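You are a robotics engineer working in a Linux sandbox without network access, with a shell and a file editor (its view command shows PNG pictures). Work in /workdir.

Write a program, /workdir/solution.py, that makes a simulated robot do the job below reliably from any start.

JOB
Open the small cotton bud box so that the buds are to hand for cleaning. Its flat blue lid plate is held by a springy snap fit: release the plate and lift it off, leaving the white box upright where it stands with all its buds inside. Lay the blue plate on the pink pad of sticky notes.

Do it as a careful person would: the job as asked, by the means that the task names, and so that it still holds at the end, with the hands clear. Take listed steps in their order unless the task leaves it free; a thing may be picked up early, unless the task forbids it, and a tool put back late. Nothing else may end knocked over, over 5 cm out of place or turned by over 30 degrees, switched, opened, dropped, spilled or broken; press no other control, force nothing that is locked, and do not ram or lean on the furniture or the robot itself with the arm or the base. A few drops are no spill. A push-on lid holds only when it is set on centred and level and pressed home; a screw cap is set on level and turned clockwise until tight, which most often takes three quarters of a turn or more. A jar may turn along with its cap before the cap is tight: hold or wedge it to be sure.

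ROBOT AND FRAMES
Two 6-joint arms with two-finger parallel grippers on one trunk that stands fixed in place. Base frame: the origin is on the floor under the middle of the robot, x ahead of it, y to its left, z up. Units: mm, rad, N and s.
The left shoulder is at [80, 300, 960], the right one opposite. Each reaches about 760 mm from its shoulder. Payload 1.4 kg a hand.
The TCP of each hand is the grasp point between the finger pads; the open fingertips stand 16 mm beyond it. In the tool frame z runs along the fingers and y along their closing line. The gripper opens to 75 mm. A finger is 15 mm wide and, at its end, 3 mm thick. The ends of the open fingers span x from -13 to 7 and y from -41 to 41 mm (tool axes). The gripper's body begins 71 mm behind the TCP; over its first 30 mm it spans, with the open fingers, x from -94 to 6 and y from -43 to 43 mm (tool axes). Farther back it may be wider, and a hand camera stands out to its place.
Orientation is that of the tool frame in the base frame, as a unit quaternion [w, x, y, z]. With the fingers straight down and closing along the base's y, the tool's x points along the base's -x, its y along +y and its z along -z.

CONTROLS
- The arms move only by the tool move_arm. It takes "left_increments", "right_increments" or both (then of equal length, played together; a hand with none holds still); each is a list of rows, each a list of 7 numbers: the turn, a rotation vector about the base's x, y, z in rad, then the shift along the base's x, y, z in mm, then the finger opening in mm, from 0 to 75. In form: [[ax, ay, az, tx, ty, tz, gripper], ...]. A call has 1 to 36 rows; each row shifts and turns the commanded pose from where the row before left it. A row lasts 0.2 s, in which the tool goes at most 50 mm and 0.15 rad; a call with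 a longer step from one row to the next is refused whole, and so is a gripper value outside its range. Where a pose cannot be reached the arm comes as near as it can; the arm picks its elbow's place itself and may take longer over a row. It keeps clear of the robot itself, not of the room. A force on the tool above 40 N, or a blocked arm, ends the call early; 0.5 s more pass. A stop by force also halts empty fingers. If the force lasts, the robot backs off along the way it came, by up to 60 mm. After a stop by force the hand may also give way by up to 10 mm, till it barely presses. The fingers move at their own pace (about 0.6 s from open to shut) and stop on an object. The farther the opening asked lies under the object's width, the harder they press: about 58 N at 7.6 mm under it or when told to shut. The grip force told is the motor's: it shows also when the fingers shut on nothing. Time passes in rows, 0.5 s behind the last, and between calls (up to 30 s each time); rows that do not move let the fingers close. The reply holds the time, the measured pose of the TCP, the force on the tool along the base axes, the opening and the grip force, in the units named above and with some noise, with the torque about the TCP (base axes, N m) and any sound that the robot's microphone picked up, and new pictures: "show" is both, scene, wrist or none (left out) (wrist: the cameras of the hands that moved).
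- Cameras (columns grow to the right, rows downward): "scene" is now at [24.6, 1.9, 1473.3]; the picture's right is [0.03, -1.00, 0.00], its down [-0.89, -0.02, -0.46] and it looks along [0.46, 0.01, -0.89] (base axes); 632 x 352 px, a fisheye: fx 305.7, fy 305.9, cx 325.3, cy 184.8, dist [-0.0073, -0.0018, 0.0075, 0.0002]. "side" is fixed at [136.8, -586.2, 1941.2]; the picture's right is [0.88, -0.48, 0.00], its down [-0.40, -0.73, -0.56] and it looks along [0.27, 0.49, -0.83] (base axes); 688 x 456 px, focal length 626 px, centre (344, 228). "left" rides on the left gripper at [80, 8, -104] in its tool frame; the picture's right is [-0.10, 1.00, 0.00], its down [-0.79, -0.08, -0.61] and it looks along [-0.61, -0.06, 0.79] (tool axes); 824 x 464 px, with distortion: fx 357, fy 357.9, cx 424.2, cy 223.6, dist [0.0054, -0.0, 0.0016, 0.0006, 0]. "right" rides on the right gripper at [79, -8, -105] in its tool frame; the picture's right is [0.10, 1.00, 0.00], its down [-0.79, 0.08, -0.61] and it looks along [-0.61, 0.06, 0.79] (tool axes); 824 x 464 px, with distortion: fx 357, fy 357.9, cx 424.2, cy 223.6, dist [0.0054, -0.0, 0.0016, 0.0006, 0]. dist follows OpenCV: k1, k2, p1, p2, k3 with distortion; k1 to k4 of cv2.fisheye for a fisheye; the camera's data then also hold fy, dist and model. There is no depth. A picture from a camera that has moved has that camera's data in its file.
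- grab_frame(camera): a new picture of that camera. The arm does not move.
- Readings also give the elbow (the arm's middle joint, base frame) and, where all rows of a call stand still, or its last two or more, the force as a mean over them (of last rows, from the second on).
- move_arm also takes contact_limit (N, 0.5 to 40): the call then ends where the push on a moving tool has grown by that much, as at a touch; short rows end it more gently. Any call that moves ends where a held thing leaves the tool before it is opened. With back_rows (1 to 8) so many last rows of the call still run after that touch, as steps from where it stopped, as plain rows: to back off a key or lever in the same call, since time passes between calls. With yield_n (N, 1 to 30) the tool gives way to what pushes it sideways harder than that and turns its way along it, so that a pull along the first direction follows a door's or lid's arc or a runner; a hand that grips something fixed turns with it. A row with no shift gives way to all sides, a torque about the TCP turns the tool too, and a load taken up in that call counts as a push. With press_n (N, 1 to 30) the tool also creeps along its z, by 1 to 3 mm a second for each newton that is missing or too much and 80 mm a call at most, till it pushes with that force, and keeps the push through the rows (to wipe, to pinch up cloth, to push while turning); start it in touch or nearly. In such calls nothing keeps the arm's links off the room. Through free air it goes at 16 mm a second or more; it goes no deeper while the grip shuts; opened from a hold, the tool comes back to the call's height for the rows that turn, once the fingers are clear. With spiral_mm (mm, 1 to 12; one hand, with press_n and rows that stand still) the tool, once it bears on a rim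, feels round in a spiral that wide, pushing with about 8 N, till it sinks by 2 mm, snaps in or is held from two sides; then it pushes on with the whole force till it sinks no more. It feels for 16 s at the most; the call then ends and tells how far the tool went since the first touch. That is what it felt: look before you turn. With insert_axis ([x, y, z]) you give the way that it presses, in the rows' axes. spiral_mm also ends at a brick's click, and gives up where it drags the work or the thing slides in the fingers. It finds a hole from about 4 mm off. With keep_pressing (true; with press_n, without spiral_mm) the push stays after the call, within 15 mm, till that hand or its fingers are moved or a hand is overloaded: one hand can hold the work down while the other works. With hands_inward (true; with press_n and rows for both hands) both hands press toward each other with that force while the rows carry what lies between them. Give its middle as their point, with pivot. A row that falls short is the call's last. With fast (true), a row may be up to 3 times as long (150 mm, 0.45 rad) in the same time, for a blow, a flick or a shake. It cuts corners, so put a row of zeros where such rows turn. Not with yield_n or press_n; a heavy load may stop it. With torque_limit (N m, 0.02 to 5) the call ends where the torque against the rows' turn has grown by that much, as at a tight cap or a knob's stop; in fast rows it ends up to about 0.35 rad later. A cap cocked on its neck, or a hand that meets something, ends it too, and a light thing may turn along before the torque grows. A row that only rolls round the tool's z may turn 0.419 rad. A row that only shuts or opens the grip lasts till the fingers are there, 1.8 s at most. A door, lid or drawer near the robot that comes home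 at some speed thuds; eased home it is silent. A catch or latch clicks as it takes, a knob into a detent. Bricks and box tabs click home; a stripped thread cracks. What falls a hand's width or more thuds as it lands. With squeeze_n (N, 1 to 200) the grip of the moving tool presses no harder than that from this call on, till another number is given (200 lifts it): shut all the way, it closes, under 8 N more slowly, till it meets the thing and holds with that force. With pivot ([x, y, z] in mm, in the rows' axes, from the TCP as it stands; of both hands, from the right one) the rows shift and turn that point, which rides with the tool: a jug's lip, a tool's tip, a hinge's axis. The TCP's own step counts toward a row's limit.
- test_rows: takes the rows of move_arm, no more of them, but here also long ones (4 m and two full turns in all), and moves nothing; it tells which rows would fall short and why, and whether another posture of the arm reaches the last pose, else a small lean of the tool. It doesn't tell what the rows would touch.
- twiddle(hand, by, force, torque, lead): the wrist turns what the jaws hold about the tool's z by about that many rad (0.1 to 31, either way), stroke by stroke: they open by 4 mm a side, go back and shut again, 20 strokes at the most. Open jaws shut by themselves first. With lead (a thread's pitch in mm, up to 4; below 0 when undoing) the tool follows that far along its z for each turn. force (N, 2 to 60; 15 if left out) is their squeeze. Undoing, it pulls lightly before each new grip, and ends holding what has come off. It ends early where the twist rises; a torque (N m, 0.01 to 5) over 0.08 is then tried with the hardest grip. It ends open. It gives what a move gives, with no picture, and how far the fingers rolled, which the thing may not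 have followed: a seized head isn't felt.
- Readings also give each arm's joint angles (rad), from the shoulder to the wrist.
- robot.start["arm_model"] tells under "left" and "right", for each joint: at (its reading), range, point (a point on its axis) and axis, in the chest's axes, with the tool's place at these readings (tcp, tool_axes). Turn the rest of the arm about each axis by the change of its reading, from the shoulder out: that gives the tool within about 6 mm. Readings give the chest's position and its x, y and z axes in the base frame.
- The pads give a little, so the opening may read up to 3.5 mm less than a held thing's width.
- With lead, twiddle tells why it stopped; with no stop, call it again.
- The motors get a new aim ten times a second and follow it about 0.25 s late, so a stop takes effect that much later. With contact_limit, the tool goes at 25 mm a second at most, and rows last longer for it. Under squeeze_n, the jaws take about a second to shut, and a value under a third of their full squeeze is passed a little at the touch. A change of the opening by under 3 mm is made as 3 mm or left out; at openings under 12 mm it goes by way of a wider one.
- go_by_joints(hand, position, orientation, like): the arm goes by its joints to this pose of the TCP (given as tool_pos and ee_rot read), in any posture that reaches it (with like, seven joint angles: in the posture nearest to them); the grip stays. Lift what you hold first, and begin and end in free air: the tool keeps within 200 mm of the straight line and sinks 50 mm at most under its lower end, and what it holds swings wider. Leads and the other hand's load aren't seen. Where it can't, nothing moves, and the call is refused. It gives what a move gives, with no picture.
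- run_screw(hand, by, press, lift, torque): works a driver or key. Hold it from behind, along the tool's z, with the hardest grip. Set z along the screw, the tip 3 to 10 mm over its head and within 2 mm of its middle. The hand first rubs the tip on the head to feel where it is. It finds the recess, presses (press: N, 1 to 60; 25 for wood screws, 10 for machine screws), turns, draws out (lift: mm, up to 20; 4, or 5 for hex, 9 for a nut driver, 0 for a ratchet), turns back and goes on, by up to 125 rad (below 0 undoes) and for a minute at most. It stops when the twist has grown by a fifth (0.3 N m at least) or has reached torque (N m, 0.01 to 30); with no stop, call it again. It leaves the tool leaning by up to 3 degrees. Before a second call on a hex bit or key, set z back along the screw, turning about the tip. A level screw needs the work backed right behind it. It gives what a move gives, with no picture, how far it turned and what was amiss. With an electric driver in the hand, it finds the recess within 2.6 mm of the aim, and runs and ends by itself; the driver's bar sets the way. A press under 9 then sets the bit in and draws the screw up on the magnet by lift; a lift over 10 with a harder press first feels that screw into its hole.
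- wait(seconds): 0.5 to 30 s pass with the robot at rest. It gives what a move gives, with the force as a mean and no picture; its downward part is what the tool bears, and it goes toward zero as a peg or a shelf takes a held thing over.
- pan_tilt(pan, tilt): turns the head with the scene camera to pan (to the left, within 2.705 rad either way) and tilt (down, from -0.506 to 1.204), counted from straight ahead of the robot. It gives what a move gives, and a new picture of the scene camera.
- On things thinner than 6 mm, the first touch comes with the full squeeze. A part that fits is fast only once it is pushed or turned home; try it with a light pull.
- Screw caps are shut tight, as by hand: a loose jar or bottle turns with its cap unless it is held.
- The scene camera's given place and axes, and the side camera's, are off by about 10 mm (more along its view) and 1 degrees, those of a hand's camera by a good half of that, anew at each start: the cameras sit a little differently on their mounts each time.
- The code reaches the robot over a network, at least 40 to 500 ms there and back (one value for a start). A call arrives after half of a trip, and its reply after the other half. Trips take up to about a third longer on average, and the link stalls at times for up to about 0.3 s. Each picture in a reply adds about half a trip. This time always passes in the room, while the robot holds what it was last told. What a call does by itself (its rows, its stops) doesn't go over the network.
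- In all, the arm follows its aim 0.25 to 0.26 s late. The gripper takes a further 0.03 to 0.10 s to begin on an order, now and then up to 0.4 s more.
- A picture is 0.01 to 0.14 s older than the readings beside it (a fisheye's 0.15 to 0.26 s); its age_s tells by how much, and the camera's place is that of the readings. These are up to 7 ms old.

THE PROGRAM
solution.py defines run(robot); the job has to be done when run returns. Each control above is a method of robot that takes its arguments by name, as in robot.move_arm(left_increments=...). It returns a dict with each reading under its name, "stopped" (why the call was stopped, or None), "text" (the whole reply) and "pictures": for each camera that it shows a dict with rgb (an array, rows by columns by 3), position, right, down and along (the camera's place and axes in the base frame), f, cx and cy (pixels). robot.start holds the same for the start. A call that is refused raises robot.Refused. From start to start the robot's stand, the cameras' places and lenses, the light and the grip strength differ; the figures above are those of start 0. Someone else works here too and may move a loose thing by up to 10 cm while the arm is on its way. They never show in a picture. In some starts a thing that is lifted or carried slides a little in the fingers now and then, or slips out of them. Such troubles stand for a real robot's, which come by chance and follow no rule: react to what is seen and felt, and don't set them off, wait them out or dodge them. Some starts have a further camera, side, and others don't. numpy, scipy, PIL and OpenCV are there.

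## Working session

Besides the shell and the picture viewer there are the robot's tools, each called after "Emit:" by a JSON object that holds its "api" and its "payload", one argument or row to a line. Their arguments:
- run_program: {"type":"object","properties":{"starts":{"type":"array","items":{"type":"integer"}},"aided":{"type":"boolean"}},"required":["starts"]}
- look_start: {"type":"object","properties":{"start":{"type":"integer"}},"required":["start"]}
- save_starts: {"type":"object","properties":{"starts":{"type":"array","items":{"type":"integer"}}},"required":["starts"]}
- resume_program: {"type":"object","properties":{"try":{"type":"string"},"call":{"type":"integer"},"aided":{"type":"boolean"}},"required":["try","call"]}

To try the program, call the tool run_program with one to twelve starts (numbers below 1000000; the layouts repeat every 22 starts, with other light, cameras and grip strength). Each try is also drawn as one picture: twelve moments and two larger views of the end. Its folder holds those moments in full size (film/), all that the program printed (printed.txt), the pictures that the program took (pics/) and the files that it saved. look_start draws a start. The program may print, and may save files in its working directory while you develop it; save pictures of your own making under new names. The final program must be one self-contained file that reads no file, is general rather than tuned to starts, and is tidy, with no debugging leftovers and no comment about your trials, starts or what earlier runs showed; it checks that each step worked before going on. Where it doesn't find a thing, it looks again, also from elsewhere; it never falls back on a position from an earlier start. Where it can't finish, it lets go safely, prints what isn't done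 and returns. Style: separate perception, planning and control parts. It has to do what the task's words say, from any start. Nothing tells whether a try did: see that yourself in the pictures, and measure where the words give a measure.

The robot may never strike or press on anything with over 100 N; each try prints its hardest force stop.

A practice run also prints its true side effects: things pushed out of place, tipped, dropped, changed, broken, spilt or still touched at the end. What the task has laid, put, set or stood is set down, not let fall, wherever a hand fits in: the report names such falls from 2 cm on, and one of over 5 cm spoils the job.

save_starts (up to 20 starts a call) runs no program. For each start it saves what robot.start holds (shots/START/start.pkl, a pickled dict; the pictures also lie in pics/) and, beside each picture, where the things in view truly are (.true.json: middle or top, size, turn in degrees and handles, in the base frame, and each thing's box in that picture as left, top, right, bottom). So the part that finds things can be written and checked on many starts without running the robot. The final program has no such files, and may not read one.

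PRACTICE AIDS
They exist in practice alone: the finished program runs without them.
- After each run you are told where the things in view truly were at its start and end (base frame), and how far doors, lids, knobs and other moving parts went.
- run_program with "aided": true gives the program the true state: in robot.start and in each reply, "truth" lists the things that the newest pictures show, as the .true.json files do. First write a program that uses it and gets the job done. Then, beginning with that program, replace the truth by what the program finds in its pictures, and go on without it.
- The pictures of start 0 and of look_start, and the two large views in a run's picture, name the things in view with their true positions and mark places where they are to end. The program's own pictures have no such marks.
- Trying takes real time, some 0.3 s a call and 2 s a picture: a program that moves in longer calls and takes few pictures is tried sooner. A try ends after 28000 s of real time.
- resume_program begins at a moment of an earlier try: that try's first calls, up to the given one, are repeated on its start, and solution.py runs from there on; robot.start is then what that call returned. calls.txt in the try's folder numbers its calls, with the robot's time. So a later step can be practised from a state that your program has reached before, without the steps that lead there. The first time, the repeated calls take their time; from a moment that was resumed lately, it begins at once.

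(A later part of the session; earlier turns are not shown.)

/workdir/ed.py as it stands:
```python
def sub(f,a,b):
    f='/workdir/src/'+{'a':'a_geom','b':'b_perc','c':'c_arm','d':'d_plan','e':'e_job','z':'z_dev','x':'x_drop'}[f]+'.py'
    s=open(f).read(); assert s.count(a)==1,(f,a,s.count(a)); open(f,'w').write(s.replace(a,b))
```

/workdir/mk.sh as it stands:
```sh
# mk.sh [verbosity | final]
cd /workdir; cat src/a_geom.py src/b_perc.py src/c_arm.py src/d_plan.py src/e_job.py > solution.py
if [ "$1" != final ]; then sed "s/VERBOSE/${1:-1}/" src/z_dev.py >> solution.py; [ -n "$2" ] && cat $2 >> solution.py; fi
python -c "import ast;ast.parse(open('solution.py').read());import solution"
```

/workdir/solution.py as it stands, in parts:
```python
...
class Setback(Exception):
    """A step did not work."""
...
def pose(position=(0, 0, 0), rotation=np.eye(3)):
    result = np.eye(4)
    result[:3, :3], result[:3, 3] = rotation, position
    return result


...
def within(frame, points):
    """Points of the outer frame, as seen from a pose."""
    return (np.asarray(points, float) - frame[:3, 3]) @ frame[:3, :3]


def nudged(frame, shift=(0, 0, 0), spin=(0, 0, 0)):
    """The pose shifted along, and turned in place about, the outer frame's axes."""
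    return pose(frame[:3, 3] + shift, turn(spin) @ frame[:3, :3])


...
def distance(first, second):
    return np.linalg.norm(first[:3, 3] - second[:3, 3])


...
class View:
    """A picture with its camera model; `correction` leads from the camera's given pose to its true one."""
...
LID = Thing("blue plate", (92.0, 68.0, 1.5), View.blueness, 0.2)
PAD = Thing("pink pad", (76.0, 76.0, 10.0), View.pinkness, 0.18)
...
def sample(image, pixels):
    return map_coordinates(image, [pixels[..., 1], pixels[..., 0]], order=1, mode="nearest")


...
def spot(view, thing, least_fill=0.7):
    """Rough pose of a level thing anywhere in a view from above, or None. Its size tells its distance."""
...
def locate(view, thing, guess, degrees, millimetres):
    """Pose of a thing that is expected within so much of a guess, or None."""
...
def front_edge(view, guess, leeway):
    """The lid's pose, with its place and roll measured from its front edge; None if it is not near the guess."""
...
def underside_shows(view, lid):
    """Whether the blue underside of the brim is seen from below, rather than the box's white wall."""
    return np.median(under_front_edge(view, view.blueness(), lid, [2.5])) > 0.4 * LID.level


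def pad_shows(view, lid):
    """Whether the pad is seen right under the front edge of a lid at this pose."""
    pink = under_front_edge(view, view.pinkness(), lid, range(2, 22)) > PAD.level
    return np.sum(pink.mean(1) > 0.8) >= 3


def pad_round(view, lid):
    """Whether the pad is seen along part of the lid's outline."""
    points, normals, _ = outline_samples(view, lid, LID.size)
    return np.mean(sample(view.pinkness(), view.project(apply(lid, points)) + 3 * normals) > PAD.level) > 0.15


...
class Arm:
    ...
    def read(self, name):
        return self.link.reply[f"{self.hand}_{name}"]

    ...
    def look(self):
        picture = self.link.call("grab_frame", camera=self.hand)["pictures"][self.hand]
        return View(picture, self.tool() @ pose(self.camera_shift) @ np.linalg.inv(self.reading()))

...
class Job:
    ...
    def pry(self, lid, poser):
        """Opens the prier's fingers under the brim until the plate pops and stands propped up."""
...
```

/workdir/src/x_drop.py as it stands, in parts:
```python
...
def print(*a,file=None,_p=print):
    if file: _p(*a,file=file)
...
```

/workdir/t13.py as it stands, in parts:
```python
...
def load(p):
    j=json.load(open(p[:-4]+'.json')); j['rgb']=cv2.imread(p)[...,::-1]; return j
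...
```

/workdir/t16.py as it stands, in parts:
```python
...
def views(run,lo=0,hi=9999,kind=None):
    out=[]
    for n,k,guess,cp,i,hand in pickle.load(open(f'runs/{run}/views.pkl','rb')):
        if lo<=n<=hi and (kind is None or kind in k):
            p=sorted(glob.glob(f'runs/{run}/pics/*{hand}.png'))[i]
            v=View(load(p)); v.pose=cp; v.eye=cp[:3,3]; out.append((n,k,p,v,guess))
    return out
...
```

```bash
cd /workdir && python - <<'E'
from ed import sub
sub('e','''        prier_lid = prier_lid @ pose(within(before, lid[:3, 3]) * (1, 1, 0))
        seen = locate(self.prier.look(), LID, prier_lid, 3, 20)
        if seen is not None and distance(seen, prier_lid) > 15:
            raise Setback("the box has been moved")
        self.pry(prier_lid, poser)
''','''        self.pry(prier_lid @ pose(within(before, lid[:3, 3]) * (1, 1, 0)), poser)
''')
sub('e',"if distance(lid, prier_lid) > 40:","if np.linalg.norm(lid[:2, 3] - prier_lid[:2, 3]) > 28:")
sub('d',"PRY_LOADS = [(6.0, 2.5), (9.0, 3.5), (12.0, 4.5)]  # N, for each try: the box down on its support, the prier on the wall",
"PRY_LOADS = [(6.0, 2.5), (6.8, 3.5), (6.8, 4.5)]  # N, round by round: the box on its support, the prier on the wall")
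E
sh mk.sh final; awk 'length>120{print FILENAME": "FNR": "length}' solution.py; python -m pyflakes solution.py 2>&1 | head; python - <<'E'
import re,ast
s=open('/workdir/solution.py').read(); t=ast.parse(s)
names=[n.name for n in ast.walk(t) if isinstance(n,(ast.FunctionDef,ast.ClassDef))]+[x.id for n in t.body if isinstance(n,ast.Assign) for tg in n.targets for x in ast.walk(tg) if isinstance(x,ast.Name)]
print([n for n in names if len(re.findall(r'\b'+n+r'\b',s))<2], len(s.splitlines()))
E
cat > t35.py <<'E'
from t16 import *
import random,warnings,traceback,time
warnings.simplefilter('error')
rnd=random.Random(int(sys.argv[1])); rs=np.random.RandomState(int(sys.argv[1])); t0=time.time(); n=0; errs={}
runs=[r[5:] for r in glob.glob('runs/04[3-7]*')]
VV=[]
for r in rnd.sample(runs,10): VV+=views(r)
S=[View(load(p)) for p in rnd.sample(glob.glob('runs/04[3-7]*/pics/*scene.png'),30)]
while time.time()-t0<150:
    _,k,p,v,g=rnd.choice(VV); g2=nudged(rnd.choice(VV)[4] if rnd.random()<.3 else g,rs.randn(3)*rnd.choice((5,30,100)),rs.randn(3)*rnd.choice((.05,.3)))
    for name,f in dict(l=lambda:locate(v,LID,g2,10,45),p=lambda:locate(v,PAD,g2,5,45),e=lambda:front_edge(v,g2,25),s=lambda:spot(v,LID,.1),sp=lambda:spot(rnd.choice(S),rnd.choice((LID,PAD))),u=lambda:underside_shows(v,g2),ps=lambda:pad_shows(v,g2),pr=lambda:pad_round(v,g2)).items():
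        try: f()
        except Exception as e: errs[(name,repr(e)[:80],traceback.extract_tb(e.__traceback__)[2].name if len(traceback.extract_tb(e.__traceback__))>2 else '')]=1+errs.get((name,repr(e)[:80]),0)
    n+=1
print(n,errs)
E
nproc; for i in 1 2 3; do python t35.py $i & done; wait
```

```text
solution.py: 118: 121
solution.py: 236: 123
solution.py: 306: 121
solution.py: 315: 122
solution.py: 607: 122
solution.py: 617: 123
solution.py: 868: 121
solution.py: 871: 130
python3.13: No module named pyflakes
['run'] 1035
2
929 {('pr', "ValueError('matmul: Input operand 1 has a mismatch in its core dimension 0, with", 'pad_round'): 1}
948 {('pr', "ValueError('matmul: Input operand 1 has a mismatch in its core dimension 0, with", 'pad_round'): 1}Exception ignored in: <_io.FileIO name='runs/047_start26/views.pkl' mode='rb' closefd=True>
Traceback (most recent call last):
  File "/workdir/t16.py", line 4, in views
    for n,k,guess,cp,i,hand in pickle.load(open(f'runs/{run}/views.pkl','rb')):
ResourceWarning: unclosed file <_io.BufferedReader name='runs/047_start26/views.pkl'>
Exception ignored in: <_io.FileIO name='runs/047_start26/pics/019_right.json' mode='rb' closefd=True>
Traceback (most recent call last):
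  File "/workdir/t13.py", line 5, in load
    j=json.load(open(p[:-4]+'.json')); j['rgb']=cv2.imread(p)[...,::-1]; return j
ResourceWarning: unclosed file <_io.TextIOWrapper name='runs/047_start26/pics/019_right.json' mode='r' encoding='UTF-8'>
Exception ignored in: <_io.FileIO name='runs/047_start26/pics/021_right.json' mode='rb' closefd=True>
Traceback (most recent call last):
  File "/workdir/t13.py", line 5, in load
    j=json.load(open(p[:-4]+'.json')); j['rgb']=cv2.imread(p)[...,::-1]; return j
ResourceWarning: unclosed file <_io.TextIOWrapper name='runs/047_start26/pics/021_right.json' mode='r' encoding='UTF-8'>
Exception ignored in: <_io.FileIO name='runs/047_start26/pics/025_left.json' mode='rb' closefd=True>
Traceback (most recent call last):
  File "/workdir/t13.py", line 5, in load
    j=json.load(open(p[:-4]+'.json')); j['rgb']=cv2.imread(p)[...,::-1]; return j
ResourceWarning: unclosed file <_io.TextIOWrapper name='runs/047_start26/pics/025_left.json' mode='r' encoding='UTF-8'>
Exception ignored in: <_io.FileIO name='runs/045_start16/views.pkl' mode='rb' closefd=True>
Traceback (most recent call last):
  File "/workdir/t16.py", line 4, in views
    for n,k,guess,cp,i,hand in pickle.load(open(f'runs/{run}/views.pkl','rb')):
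ResourceWarning: unclosed file <_io.BufferedReader name='runs/045_start16/views.pkl'>
Exception ignored in: <_io.FileIO name='runs/045_start16/pics/019_right.json' mode='rb' closefd=True>
Traceback (most recent call last):
  File "/workdir/t13.py", line 5, in load
    j=json.load(open(p[:-4]+'.json')); j['rgb']=cv2.imread(p)[...,::-1]; return j
ResourceWarning: unclosed file <_io.TextIOWrapper name='runs/045_start16/pics/019_right.json' mode='r' encoding='UTF-8'>
Exception ignored in: <_io.FileIO name='runs/047_start26/pics/027_left.json' mode='rb' closefd=True>
Traceback (most recent call last):
  File "/workdir/t13.py", line 5, in load
    j=json.load(open(p[:-4]+'.json')); j['rgb']=cv2.imread(p)[...,::-1]; return j
ResourceWarning: unclosed file <_io.TextIOWrapper name='runs/047_start26/pics/027_left.json' mode='r' encoding='UTF-8'>
Exception ignored in: <_io.FileIO name='runs/045_start16/pics/021_right.json' mode='rb' closefd=True>
Traceback (most recent call last):
  File "/workdir/t13.py", line 5, in load
    j=json.load(open(p[:-4]+'.json')); j['rgb']=cv2.imread(p)[...,::-1]; return j
ResourceWarning: unclosed file <_io.TextIOWrapper name='runs/045_start16/pics/021_right.json' mode='r' encoding='UTF-8'>
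Exception ignored in: <_io.FileIO name='runs/047_start26/pics/029_left.json' mode='rb' closefd=True>
Traceback (most recent call last):
  File "/workdir/t13.py", line 5, in load
    j=json.load(open(p[:-4]+'.json')); j['rgb']=cv2.imread(p)[...,::-1]; return j
ResourceWarning: unclosed file <_io.TextIOWrapper name='runs/047_start26/pics/029_left.json' mode='r' encoding='UTF-8'>
Exception ignored in: <_io.FileIO name='runs/044_start13/views.pkl' mode='rb' closefd=True>
Traceback (most recent call last):
  File "/workdir/t16.py", line 4, in views
    for n,k,guess,cp,i,hand in pickle.load(open(f'runs/{run}/views.pkl','rb')):
ResourceWarning: unclosed file <_io.BufferedReader name='runs/044_start13/views.pkl'>
Exception ignored in: <_io.FileIO name='runs/044_start13/pics/019_right.json' mode='rb' closefd=True>
Traceback (most recent call last):
  File "/workdir/t13.py", line 5, in load
    j=json.load(open(p[:-4]+'.json')); j['rgb']=cv2.imread(p)[...,::-1]; return j
ResourceWarning: unclosed file <_io.TextIOWrapper name='runs/044_start13/pics/019_right.json' mode='r' encoding='UTF-8'>
Exception ignored in: <_io.FileIO name='runs/045_start16/pics/025_left.json' mode='rb' closefd=True>
Traceback (most recent call last):
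  File "/workdir/t13.py", line 5, in load
    j=json.load(open(p[:-4]+'.json')); j['rgb']=cv2.imread(p)[...,::-1]; return j
ResourceWarning: unclosed file <_io.TextIOWrapper name='runs/045_start16/pics/025_left.json' mode='r' encoding='UTF-8'>
Exception ignored in: <_io.FileIO name='runs/044_start13/pics/021_right.json' mode='rb' closefd=True>
Traceback (most recent call last):
  File "/workdir/t13.py", line 5, in load
    j=json.load(open(p[:-4]+'.json')); j['rgb']=cv2.imread(p)[...,::-1]; return j
ResourceWarning: unclosed file <_io.TextIOWrapper name='runs/044_start13/pics/021_right.json' mode='r' encoding='UTF-8'>
Exception ignored in: <_io.FileIO name='runs/047_start26/pics/033_left.json' mode='rb' closefd=True>
Traceback (most recent call last):
  File "/workdir/t13.py", line 5, in load
    j=json.load(open(p[:-4]+'.json')); j['rgb']=cv2.imread(p)[...,::-1]; return j
ResourceWarning: unclosed file <_io.TextIOWrapper name='runs/047_start26/pics/033_left.json' mode='r' encoding='UTF-8'>
Exception ignored in: <_io.FileIO name='runs/045_start16/pics/027_left.json' mode='rb' closefd=True>
Traceback (most recent call last):
  File "/workdir/t13.py", line 5, in load
    j=json.load(open(p[:-4]+'.json')); j['rgb']=cv2.imread(p)[...,::-1]; return j
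ResourceWarning: unclosed file <_io.TextIOWrapper name='runs/045_start16/pics/027_left.json' mode='r' encoding='UTF-8'>
Exception ignored in: <_io.FileIO name='runs/047_start26/pics/037_left.json' mode='rb' closefd=True>
Traceback (most recent call last):
  File "/workdir/t13.py", line 5, in load
    j=json.load(open(p[:-4]+'.json')); j['rgb']=cv2.imread(p)[...,::-1]; return j
ResourceWarning: unclosed file <_io.TextIOWrapper name='runs/047_start26/pics/037_left.json' mode='r' encoding='UTF-8'>
Exception ignored in: <_io.FileIO name='runs/044_start13/pics/025_left.json' mode='rb' closefd=True>
Traceback (most recent call last):
  File "/workdir/t13.py", line 5, in load
    j=json.load(open(p[:-4]+'.json')); j['rgb']=cv2.imread(p)[...,::-1]; return j
ResourceWarning: unclosed file <_io.TextIOWrapper name='runs/044_start13/pics/025_left.json' mode='r' encoding='UTF-8'>
Exception ignored in: <_io.FileIO name='runs/045_start16/pics/030_left.json' mode='rb' closefd=True>
Traceback (most recent call last):
  File "/workdir/t13.py", line 5, in load
    j=json.load(open(p[:-4]+'.json')); j['rgb']=cv2.imread(p)[...,::-1]; return j
ResourceWarning: unclosed file <_io.TextIOWrapper name='runs/045_start16/pics/030_left.json' mode='r' encoding='UTF-8'>
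Exception ignored in: <_io.FileIO name='runs/047_start26/pics/039_left.json' mode='rb' closefd=True>
Traceback (most recent call last):
  File "/workdir/t13.py", line 5, in load
    j=json.load(open(p[:-4]+'.json')); j['rgb']=cv2.imread(p)[...,::-1]; return j
ResourceWarning: unclosed file <_io.TextIOWrapper name='runs/047_start26/pics/039_left.json' mode='r' encoding='UTF-8'>
Exception ignored in: <_io.FileIO name='runs/045_start16/pics/033_left.json' mode='rb' closefd=True>
Traceback (most recent call last):
  File "/workdir/t13.py", line 5, in load
    j=json.load(open(p[:-4]+'.json')); j['rgb']=cv2.imread(p)[...,::-1]; return j
ResourceWarning: unclosed file <_io.TextIOWrapper name='runs/045_start16/pics/033_left.json' mode='r' encoding='UTF-8'>
Exception ignored in: <_io.FileIO name='runs/044_start13/pics/027_left.json' mode='rb' closefd=True>
Traceback (most recent call last):
  File "/workdir/t13.py", line 5, in load
    j=json.load(open(p[:-4]+'.json')); j['rgb']=cv2.imread(p)[...,::-1]; return j
ResourceWarning: unclosed file <_io.TextIOWrapper name='runs/044_start13/pics/027_left.json' mode='r' encoding='UTF-8'>
Exception ignored in: <_io.FileIO name='runs/047_start26/pics/044_right.json' mode='rb' closefd=True>
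Traceback (most recent call last):
  File "/workdir/t13.py", line 5, in load
    j=json.load(open(p[:-4]+'.json')); j['rgb']=cv2.imread(p)[...,::-1]; return j
ResourceWarning: unclosed file <_io.TextIOWrapper name='runs/047_start26/pics/044_right.json' mode='r' encoding='UTF-8'>
Exception ignored in: <_io.FileIO name='runs/044_start13/pics/030_left.json' mode='rb' closefd=True>
Traceback (most recent call last):
  File "/workdir/t13.py", line 5, in load
    j=json.load(open(p[:-4]+'.json')); j['rgb']=cv2.imread(p)[...,::-1]; return j
ResourceWarning: unclosed file <_io.TextIOWrapper name='runs/044_start13/pics/030_left.json' mode='r' encoding='UTF-8'>
Exception ignored in: <_io.FileIO name='runs/045_start16/pics/036_left.json' mode='rb' closefd=True>
Exception ignored in: <_io.FileIO name='runs/047_start26/pics/126_right.json' mode='rb' closefd=True>
Traceback (most recent call last):
Traceback (most recent call last):
  File "/workdir/t13.py", line 5, in load
  File "/workdir/t13.py", line 5, in load
    j=json.load(open(p[:-4]+'.json')); j['rgb']=cv2.imread(p)[...,::-1]; return j
ResourceWarning: unclosed file <_io.TextIOWrapper name='runs/045_start16/pics/036_left.json' mode='r' encoding='UTF-8'>
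    j=json.load(open(p[:-4]+'.json')); j['rgb']=cv2.imread(p)[...,::-1]; return j
ResourceWarning: unclosed file <_io.TextIOWrapper name='runs/047_start26/pics/126_right.json' mode='r' encoding='UTF-8'>
Exception ignored in: <_io.FileIO name='runs/044_start13/pics/033_left.json' mode='rb' closefd=True>
Traceback (most recent call last):
  File "/workdir/t13.py", line 5, in load
    j=json.load(open(p[:-4]+'.json')); j['rgb']=cv2.imread(p)[...,::-1]; return j
ResourceWarning: unclosed file <_io.TextIOWrapper name='runs/044_start13/pics/033_left.json' mode='r' encoding='UTF-8'>
Exception ignored in: <_io.FileIO name='runs/045_start16/pics/065_left.json' mode='rb' closefd=True>
Traceback (most recent call last):
  File "/workdir/t13.py", line 5, in load
    j=json.load(open(p[:-4]+'.json')); j['rgb']=cv2.imread(p)[...,::-1]; return j
ResourceWarning: unclosed file <_io.TextIOWrapper name='runs/045_start16/pics/065_left.json' mode='r' encoding='UTF-8'>
Exception ignored in: <_io.FileIO name='runs/047_start26/pics/129_right.json' mode='rb' closefd=True>
Traceback (most recent call last):
  File "/workdir/t13.py", line 5, in load
    j=json.load(open(p[:-4]+'.json')); j['rgb']=cv2.imread(p)[...,::-1]; return j
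ResourceWarning: unclosed file <_io.TextIOWrapper name='runs/047_start26/pics/129_right.json' mode='r' encoding='UTF-8'>
Exception ignored in: <_io.FileIO name='runs/044_start13/pics/036_left.json' mode='rb' closefd=True>
Traceback (most recent call last):
  File "/workdir/t13.py", line 5, in load
    j=json.load(open(p[:-4]+'.json')); j['rgb']=cv2.imread(p)[...,::-1]; return j
ResourceWarning: unclosed file <_io.TextIOWrapper name='runs/044_start13/pics/036_left.json' mode='r' encoding='UTF-8'>
Exception ignored in: <_io.FileIO name='runs/045_start16/pics/069_left.json' mode='rb' closefd=True>
Traceback (most recent call last):
  File "/workdir/t13.py", line 5, in load
    j=json.load(open(p[:-4]+'.json')); j['rgb']=cv2.imread(p)[...,::-1]; return j
ResourceWarning: unclosed file <_io.TextIOWrapper name='runs/045_start16/pics/069_left.json' mode='r' encoding='UTF-8'>
Exception ignored in: <_io.FileIO name='runs/047_start26/pics/132_left.json' mode='rb' closefd=True>
Traceback (most recent call last):
  File "/workdir/t13.py", line 5, in load
    j=json.load(open(p[:-4]+'.json')); j['rgb']=cv2.imread(p)[...,::-1]; return j
ResourceWarning: unclosed file <_io.TextIOWrapper name='runs/047_start26/pics/132_left.json' mode='r' encoding='UTF-8'>
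Exception ignored in: <_io.FileIO name='runs/045_start16/pics/072_left.json' mode='rb' closefd=True>
Traceback (most recent call last):
  File "/workdir/t13.py", line 5, in load
    j=json.load(open(p[:-4]+'.json')); j['rgb']=cv2.imread(p)[...,::-1]; return j
ResourceWarning: unclosed file <_io.TextIOWrapper name='runs/045_start16/pics/072_left.json' mode='r' encoding='UTF-8'>
Exception ignored in: <_io.FileIO name='runs/044_start13/pics/067_left.json' mode='rb' closefd=True>
Traceback (most recent call last):
  File "/workdir/t13.py", line 5, in load
    j=json.load(open(p[:-4]+'.json')); j['rgb']=cv2.imread(p)[...,::-1]; return j
ResourceWarning: unclosed file <_io.TextIOWrapper name='runs/044_start13/pics/067_left.json' mode='r' encoding='UTF-8'>
Exception ignored in: <_io.FileIO name='runs/045_start16/pics/077_left.json' mode='rb' closefd=True>
Traceback (most recent call last):
  File "/workdir/t13.py", line 5, in load
    j=json.load(open(p[:-4]+'.json')); j['rgb']=cv2.imread(p)[...,::-1]; return j
ResourceWarning: unclosed file <_io.TextIOWrapper name='runs/045_start16/pics/077_left.json' mode='r' encoding='UTF-8'>
Exception ignored in: <_io.FileIO name='runs/047_start26/pics/134_left.json' mode='rb' closefd=True>
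Traceback (most recent call last):
  File "/workdir/t13.py", line 5, in load
    j=json.load(open(p[:-4]+'.json')); j['rgb']=cv2.imread(p)[...,::-1]; return j
ResourceWarning: unclosed file <_io.TextIOWrapper name='runs/047_start26/pics/134_left.json' mode='r' encoding='UTF-8'>
Exception ignored in: <_io.FileIO name='runs/044_start13/pics/071_left.json' mode='rb' closefd=True>
Traceback (most recent call last):
  File "/workdir/t13.py", line 5, in load
    j=json.load(open(p[:-4]+'.json')); j['rgb']=cv2.imread(p)[...,::-1]; return j
ResourceWarning: unclosed file <_io.TextIOWrapper name='runs/044_start13/pics/071_left.json' mode='r' encoding='UTF-8'>
Exception ignored in: <_io.FileIO name='runs/047_start26/pics/137_left.json' mode='rb' closefd=True>
Traceback (most recent call last):
  File "/workdir/t13.py", line 5, in load
    j=json.load(open(p[:-4]+'.json')); j['rgb']=cv2.imread(p)[...,::-1]; return j
ResourceWarning: unclosed file <_io.TextIOWrapper name='runs/047_start26/pics/137_left.json' mode='r' encoding='UTF-8'>
Exception ignored in: <_io.FileIO name='runs/044_start13/pics/076_left.json' mode='rb' closefd=True>
Traceback (most recent call last):
  File "/workdir/t13.py", line 5, in load
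    j=json.load(open(p[:-4]+'.json')); j['rgb']=cv2.imread(p)[...,::-1]; return j
ResourceWarning: unclosed file <_io.TextIOWrapper name='runs/044_start13/pics/076_left.json' mode='r' encoding='UTF-8'>
Exception ignored in: <_io.FileIO name='runs/044_start13/views.pkl' mode='rb' closefd=True>
Traceback (most recent call last):
  File "/workdir/t16.py", line 4, in views
    for n,k,guess,cp,i,hand in pickle.load(open(f'runs/{run}/views.pkl','rb')):
ResourceWarning: unclosed file <_io.BufferedReader name='runs/044_start13/views.pkl'>
Exception ignored in: <_io.FileIO name='runs/044_start13/pics/019_right.json' mode='rb' closefd=True>
< truncated lines 197-3309 >
...n j
ResourceWarning: unclosed file <_io.TextIOWrapper name='runs/045_start12/pics/106_scene.json' mode='r' encoding='UTF-8'>
Exception ignored in: <_io.FileIO name='runs/046_start26/pics/105_scene.json' mode='rb' closefd=True>
Traceback (most recent call last):
  File "/workdir/t13.py", line 5, in load
    j=json.load(open(p[:-4]+'.json')); j['rgb']=cv2.imread(p)[...,::-1]; return j
ResourceWarning: unclosed file <_io.TextIOWrapper name='runs/046_start26/pics/105_scene.json' mode='r' encoding='UTF-8'>
Exception ignored in: <_io.FileIO name='runs/044_start12/pics/121_scene.json' mode='rb' closefd=True>
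Traceback (most recent call last):
  File "/workdir/t13.py", line 5, in load
Exception ignored in: <_io.FileIO name='runs/047_start26/pics/120_scene.json' mode='rb' closefd=True>
Traceback (most recent call last):
  File "/workdir/t13.py", line 5, in load
    j=json.load(open(p[:-4]+'.json')); j['rgb']=cv2.imread(p)[...,::-1]; return j
ResourceWarning: unclosed file <_io.TextIOWrapper name='runs/047_start26/pics/120_scene.json' mode='r' encoding='UTF-8'>
    j=json.load(open(p[:-4]+'.json')); j['rgb']=cv2.imread(p)[...,::-1]; return j
ResourceWarning: unclosed file <_io.TextIOWrapper name='runs/044_start12/pics/121_scene.json' mode='r' encoding='UTF-8'>
Exception ignored in: <_io.FileIO name='runs/047_start27/pics/012_scene.json' mode='rb' closefd=True>
Traceback (most recent call last):
  File "/workdir/t13.py", line 5, in load
    j=json.load(open(p[:-4]+'.json')); j['rgb']=cv2.imread(p)[...,::-1]; return j
ResourceWarning: unclosed file <_io.TextIOWrapper name='runs/047_start27/pics/012_scene.json' mode='r' encoding='UTF-8'>
Exception ignored in: <_io.FileIO name='runs/045_start16/pics/111_scene.json' mode='rb' closefd=True>
Traceback (most recent call last):
Exception ignored in: <_io.FileIO name='runs/045_start17/pics/100_scene.json' mode='rb' closefd=True>
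Traceback (most recent call last):
Exception ignored in: <_io.FileIO name='runs/045_start19/pics/107_scene.json' mode='rb' closefd=True>
Traceback (most recent call last):
  File "/workdir/t13.py", line 5, in load
  File "/workdir/t13.py", line 5, in load
  File "/workdir/t13.py", line 5, in load
    j=json.load(open(p[:-4]+'.json')); j['rgb']=cv2.imread(p)[...,::-1]; return j
ResourceWarning: unclosed file <_io.TextIOWrapper name='runs/045_start17/pics/100_scene.json' mode='r' encoding='UTF-8'>
    j=json.load(open(p[:-4]+'.json')); j['rgb']=cv2.imread(p)[...,::-1]; return j
ResourceWarning: unclosed file <_io.TextIOWrapper name='runs/045_start19/pics/107_scene.json' mode='r' encoding='UTF-8'>
    j=json.load(open(p[:-4]+'.json')); j['rgb']=cv2.imread(p)[...,::-1]; return j
ResourceWarning: unclosed file <_io.TextIOWrapper name='runs/045_start16/pics/111_scene.json' mode='r' encoding='UTF-8'>
Exception ignored in: <_io.FileIO name='runs/043_start15/pics/151_scene.json' mode='rb' closefd=True>
Traceback (most recent call last):
Exception ignored in: <_io.FileIO name='runs/045_start18/pics/105_scene.json' mode='rb' closefd=True>
Traceback (most recent call last):
Exception ignored in: <_io.FileIO name='runs/047_start26/pics/117_scene.json' mode='rb' closefd=True>
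Traceback (most recent call last):
  File "/workdir/t13.py", line 5, in load
  File "/workdir/t13.py", line 5, in load
  File "/workdir/t13.py", line 5, in load
    j=json.load(open(p[:-4]+'.json')); j['rgb']=cv2.imread(p)[...,::-1]; return j
ResourceWarning: unclosed file <_io.TextIOWrapper name='runs/045_start18/pics/105_scene.json' mode='r' encoding='UTF-8'>
ResourceWarning: unclosed file <_io.TextIOWrapper name='runs/043_start15/pics/151_scene.json' mode='r' encoding='UTF-8'>
    j=json.load(open(p[:-4]+'.json')); j['rgb']=cv2.imread(p)[...,::-1]; return j
ResourceWarning: unclosed file <_io.TextIOWrapper name='runs/047_start26/pics/117_scene.json' mode='r' encoding='UTF-8'>
Exception ignored in: <_io.FileIO name='runs/047_start26/pics/009_scene.json' mode='rb' closefd=True>
Exception ignored in: <_io.FileIO name='runs/045_start12/pics/105_scene.json' mode='rb' closefd=True>
Traceback (most recent call last):
Exception ignored in: <_io.FileIO name='runs/043_start14/pics/109_scene.json' mode='rb' closefd=True>
Traceback (most recent call last):
Traceback (most recent call last):
  File "/workdir/t13.py", line 5, in load
  File "/workdir/t13.py", line 5, in load
  File "/workdir/t13.py", line 5, in load
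    j=json.load(open(p[:-4]+'.json')); j['rgb']=cv2.imread(p)[...,::-1]; return j
ResourceWarning: unclosed file <_io.TextIOWrapper name='runs/045_start12/pics/105_scene.json' mode='r' encoding='UTF-8'>
    j=json.load(open(p[:-4]+'.json')); j['rgb']=cv2.imread(p)[...,::-1]; return j
ResourceWarning: unclosed file <_io.TextIOWrapper name='runs/047_start26/pics/009_scene.json' mode='r' encoding='UTF-8'>
    j=json.load(open(p[:-4]+'.json')); j['rgb']=cv2.imread(p)[...,::-1]; return j
ResourceWarning: unclosed file <_io.TextIOWrapper name='runs/043_start14/pics/109_scene.json' mode='r' encoding='UTF-8'>
bash:  7180 Killed                     python t35.py $i
Exception ignored in: <_io.FileIO name='runs/046_start23/pics/079_scene.json' mode='rb' closefd=True>
Traceback (most recent call last):
  File "/workdir/t13.py", line 5, in load
    j=json.load(open(p[:-4]+'.json')); j['rgb']=cv2.imread(p)[...,::-1]; return j
ResourceWarning: unclosed file <_io.TextIOWrapper name='runs/046_start23/pics/079_scene.json' mode='r' encoding='UTF-8'>
Exception ignored in: <_io.FileIO name='runs/044_start13/pics/196_scene.json' mode='rb' closefd=True>
Traceback (most recent call last):
  File "/workdir/t13.py", line 5, in load
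    j=json.load(open(p[:-4]+'.json')); j['rgb']=cv2.imread(p)[...,::-1]; return j
ResourceWarning: unclosed file <_io.TextIOWrapper name='runs/044_start13/pics/196_scene.json' mode='r' encoding='UTF-8'>
Exception ignored in: <_io.FileIO name='runs/043_start15/pics/011_scene.json' mode='rb' closefd=True>
Traceback (most recent call last):
  File "/workdir/t13.py", line 5, in load
    j=json.load(open(p[:-4]+'.json')); j['rgb']=cv2.imread(p)[...,::-1]; return j
ResourceWarning: unclosed file <_io.TextIOWrapper name='runs/043_start15/pics/011_scene.json' mode='r' encoding='UTF-8'>
Exception ignored in: <_io.FileIO name='runs/043_start11/pics/135_scene.json' mode='rb' closefd=True>
Traceback (most recent call last):
  File "/workdir/t13.py", line 5, in load
    j=json.load(open(p[:-4]+'.json')); j['rgb']=cv2.imread(p)[...,::-1]; return j
ResourceWarning: unclosed file <_io.TextIOWrapper name='runs/043_start11/pics/135_scene.json' mode='r' encoding='UTF-8'>
Exception ignored in: <_io.FileIO name='runs/045_start16/pics/171_scene.json' mode='rb' closefd=True>
Traceback (most recent call last):
  File "/workdir/t13.py", line 5, in load
    j=json.load(open(p[:-4]+'.json')); j['rgb']=cv2.imread(p)[...,::-1]; return j
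ResourceWarning: unclosed file <_io.TextIOWrapper name='runs/045_start16/pics/171_scene.json' mode='r' encoding='UTF-8'>
Exception ignored in: <_io.FileIO name='runs/045_start18/pics/106_scene.json' mode='rb' closefd=True>
Traceback (most recent call last):
  File "/workdir/t13.py", line 5, in load
    j=json.load(open(p[:-4]+'.json')); j['rgb']=cv2.imread(p)[...,::-1]; return j
ResourceWarning: unclosed file <_io.TextIOWrapper name='runs/045_start18/pics/106_scene.json' mode='r' encoding='UTF-8'>
Exception ignored in: <_io.FileIO name='runs/045_start18/pics/243_scene.json' mode='rb' closefd=True>
Traceback (most recent call last):
  File "/workdir/t13.py", line 5, in load
    j=json.load(open(p[:-4]+'.json')); j['rgb']=cv2.imread(p)[...,::-1]; return j
ResourceWarning: unclosed file <_io.TextIOWrapper name='runs/045_start18/pics/243_scene.json' mode='r' encoding='UTF-8'>
Exception ignored in: <_io.FileIO name='runs/045_start15/pics/117_scene.json' mode='rb' closefd=True>
Traceback (most recent call last):
  File "/workdir/t13.py", line 5, in load
    j=json.load(open(p[:-4]+'.json')); j['rgb']=cv2.imread(p)[...,::-1]; return j
ResourceWarning: unclosed file <_io.TextIOWrapper name='runs/045_start15/pics/117_scene.json' mode='r' encoding='UTF-8'>
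Exception ignored in: <_io.FileIO name='runs/045_start16/pics/100_scene.json' mode='rb' closefd=True>
Traceback (most recent call last):
  File "/workdir/t13.py", line 5, in load
    j=json.load(open(p[:-4]+'.json')); j['rgb']=cv2.imread(p)[...,::-1]; return j
ResourceWarning: unclosed file <_io.TextIOWrapper name='runs/045_start16/pics/100_scene.json' mode='r' encoding='UTF-8'>
Exception ignored in: <_io.FileIO name='runs/045_start15/pics/198_scene.json' mode='rb' closefd=True>
Traceback (most recent call last):
  File "/workdir/t13.py", line 5, in load
    j=json.load(open(p[:-4]+'.json')); j['rgb']=cv2.imread(p)[...,::-1]; return j
ResourceWarning: unclosed file <_io.TextIOWrapper name='runs/045_start15/pics/198_scene.json' mode='r' encoding='UTF-8'>
Exception ignored in: <_io.FileIO name='runs/043_start15/pics/191_scene.json' mode='rb' closefd=True>
Traceback (most recent call last):
  File "/workdir/t13.py", line 5, in load
    j=json.load(open(p[:-4]+'.json')); j['rgb']=cv2.imread(p)[...,::-1]; return j
ResourceWarning: unclosed file <_io.TextIOWrapper name='runs/043_start15/pics/191_scene.json' mode='r' encoding='UTF-8'>
Exception ignored in: <_io.FileIO name='runs/045_start15/pics/000_scene.json' mode='rb' closefd=True>
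Traceback (most recent call last):
  File "/workdir/t13.py", line 5, in load
    j=json.load(open(p[:-4]+'.json')); j['rgb']=cv2.imread(p)[...,::-1]; return j
ResourceWarning: unclosed file <_io.TextIOWrapper name='runs/045_start15/pics/000_scene.json' mode='r' encoding='UTF-8'>
Exception ignored in: <_io.FileIO name='runs/045_start19/pics/189_scene.json' mode='rb' closefd=True>
Traceback (most recent call last):
  File "/workdir/t13.py", line 5, in load
    j=json.load(open(p[:-4]+'.json')); j['rgb']=cv2.imread(p)[...,::-1]; return j
ResourceWarning: unclosed file <_io.TextIOWrapper name='runs/045_start19/pics/189_scene.json' mode='r' encoding='UTF-8'>
Exception ignored in: <_io.FileIO name='runs/046_start28/pics/012_scene.json' mode='rb' closefd=True>
Traceback (most recent call last):
  File "/workdir/t13.py", line 5, in load
    j=json.load(open(p[:-4]+'.json')); j['rgb']=cv2.imread(p)[...,::-1]; return j
ResourceWarning: unclosed file <_io.TextIOWrapper name='runs/046_start28/pics/012_scene.json' mode='r' encoding='UTF-8'>
Exception ignored in: <_io.FileIO name='runs/045_start16/pics/169_scene.json' mode='rb' closefd=True>
Traceback (most recent call last):
  File "/workdir/t13.py", line 5, in load
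    j=json.load(open(p[:-4]+'.json')); j['rgb']=cv2.imread(p)[...,::-1]; return j
ResourceWarning: unclosed file <_io.TextIOWrapper name='runs/045_start16/pics/169_scene.json' mode='r' encoding='UTF-8'>
Exception ignored in: <_io.FileIO name='runs/047_start22/pics/012_scene.json' mode='rb' closefd=True>
Traceback (most recent call last):
  File "/workdir/t13.py", line 5, in load
    j=json.load(open(p[:-4]+'.json')); j['rgb']=cv2.imread(p)[...,::-1]; return j
ResourceWarning: unclosed file <_io.TextIOWrapper name='runs/047_start22/pics/012_scene.json' mode='r' encoding='UTF-8'>
Exception ignored in: <_io.FileIO name='runs/045_start19/pics/149_scene.json' mode='rb' closefd=True>
Traceback (most recent call last):
  File "/workdir/t13.py", line 5, in load
    j=json.load(open(p[:-4]+'.json')); j['rgb']=cv2.imread(p)[...,::-1]; return j
ResourceWarning: unclosed file <_io.TextIOWrapper name='runs/045_start19/pics/149_scene.json' mode='r' encoding='UTF-8'>
Exception ignored in: <_io.FileIO name='runs/045_start16/pics/140_scene.json' mode='rb' closefd=True>
Traceback (most recent call last):
  File "/workdir/t13.py", line 5, in load
    j=json.load(open(p[:-4]+'.json')); j['rgb']=cv2.imread(p)[...,::-1]; return j
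ResourceWarning: unclosed file <_io.TextIOWrapper name='runs/045_start16/pics/140_scene.json' mode='r' encoding='UTF-8'>
Exception ignored in: <_io.FileIO name='runs/045_start16/pics/162_scene.json' mode='rb' closefd=True>
Traceback (most recent call last):
  File "/workdir/t13.py", line 5, in load
    j=json.load(open(p[:-4]+'.json')); j['rgb']=cv2.imread(p)[...,::-1]; return j
ResourceWarning: unclosed file <_io.TextIOWrapper name='runs/045_start16/pics/162_scene.json' mode='r' encoding='UTF-8'>
Exception ignored in: <_io.FileIO name='runs/045_start15/pics/197_scene.json' mode='rb' closefd=True>
Traceback (most recent call last):
  File "/workdir/t13.py", line 5, in load
    j=json.load(open(p[:-4]+'.json')); j['rgb']=cv2.imread(p)[...,::-1]; return j
ResourceWarning: unclosed file <_io.TextIOWrapper name='runs/045_start15/pics/197_scene.json' mode='r' encoding='UTF-8'>
Exception ignored in: <_io.FileIO name='runs/043_start12/pics/232_scene.json' mode='rb' closefd=True>
Traceback (most recent call last):
  File "/workdir/t13.py", line 5, in load
    j=json.load(open(p[:-4]+'.json')); j['rgb']=cv2.imread(p)[...,::-1]; return j
ResourceWarning: unclosed file <_io.TextIOWrapper name='runs/043_start12/pics/232_scene.json' mode='r' encoding='UTF-8'>
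Exception ignored in: <_io.FileIO name='runs/045_start12/pics/011_scene.json' mode='rb' closefd=True>
Traceback (most recent call last):
  File "/workdir/t13.py", line 5, in load
    j=json.load(open(p[:-4]+'.json')); j['rgb']=cv2.imread(p)[...,::-1]; return j
ResourceWarning: unclosed file <_io.TextIOWrapper name='runs/045_start12/pics/011_scene.json' mode='r' encoding='UTF-8'>
Exception ignored in: <_io.FileIO name='runs/043_start12/pics/014_scene.json' mode='rb' closefd=True>
Traceback (most recent call last):
  File "/workdir/t13.py", line 5, in load
    j=json.load(open(p[:-4]+'.json')); j['rgb']=cv2.imread(p)[...,::-1]; return j
ResourceWarning: unclosed file <_io.TextIOWrapper name='runs/043_start12/pics/014_scene.json' mode='r' encoding='UTF-8'>
Exception ignored in: <_io.FileIO name='runs/045_start17/pics/162_scene.json' mode='rb' closefd=True>
Traceback (most recent call last):
  File "/workdir/t13.py", line 5, in load
    j=json.load(open(p[:-4]+'.json')); j['rgb']=cv2.imread(p)[...,::-1]; return j
ResourceWarning: unclosed file <_io.TextIOWrapper name='runs/045_start17/pics/162_scene.json' mode='r' encoding='UTF-8'>
Exception ignored in: <_io.FileIO name='runs/045_start17/pics/106_scene.json' mode='rb' closefd=True>
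Traceback (most recent call last):
  File "/workdir/t13.py", line 5, in load
    j=json.load(open(p[:-4]+'.json')); j['rgb']=cv2.imread(p)[...,::-1]; return j
ResourceWarning: unclosed file <_io.TextIOWrapper name='runs/045_start17/pics/106_scene.json' mode='r' encoding='UTF-8'>
```

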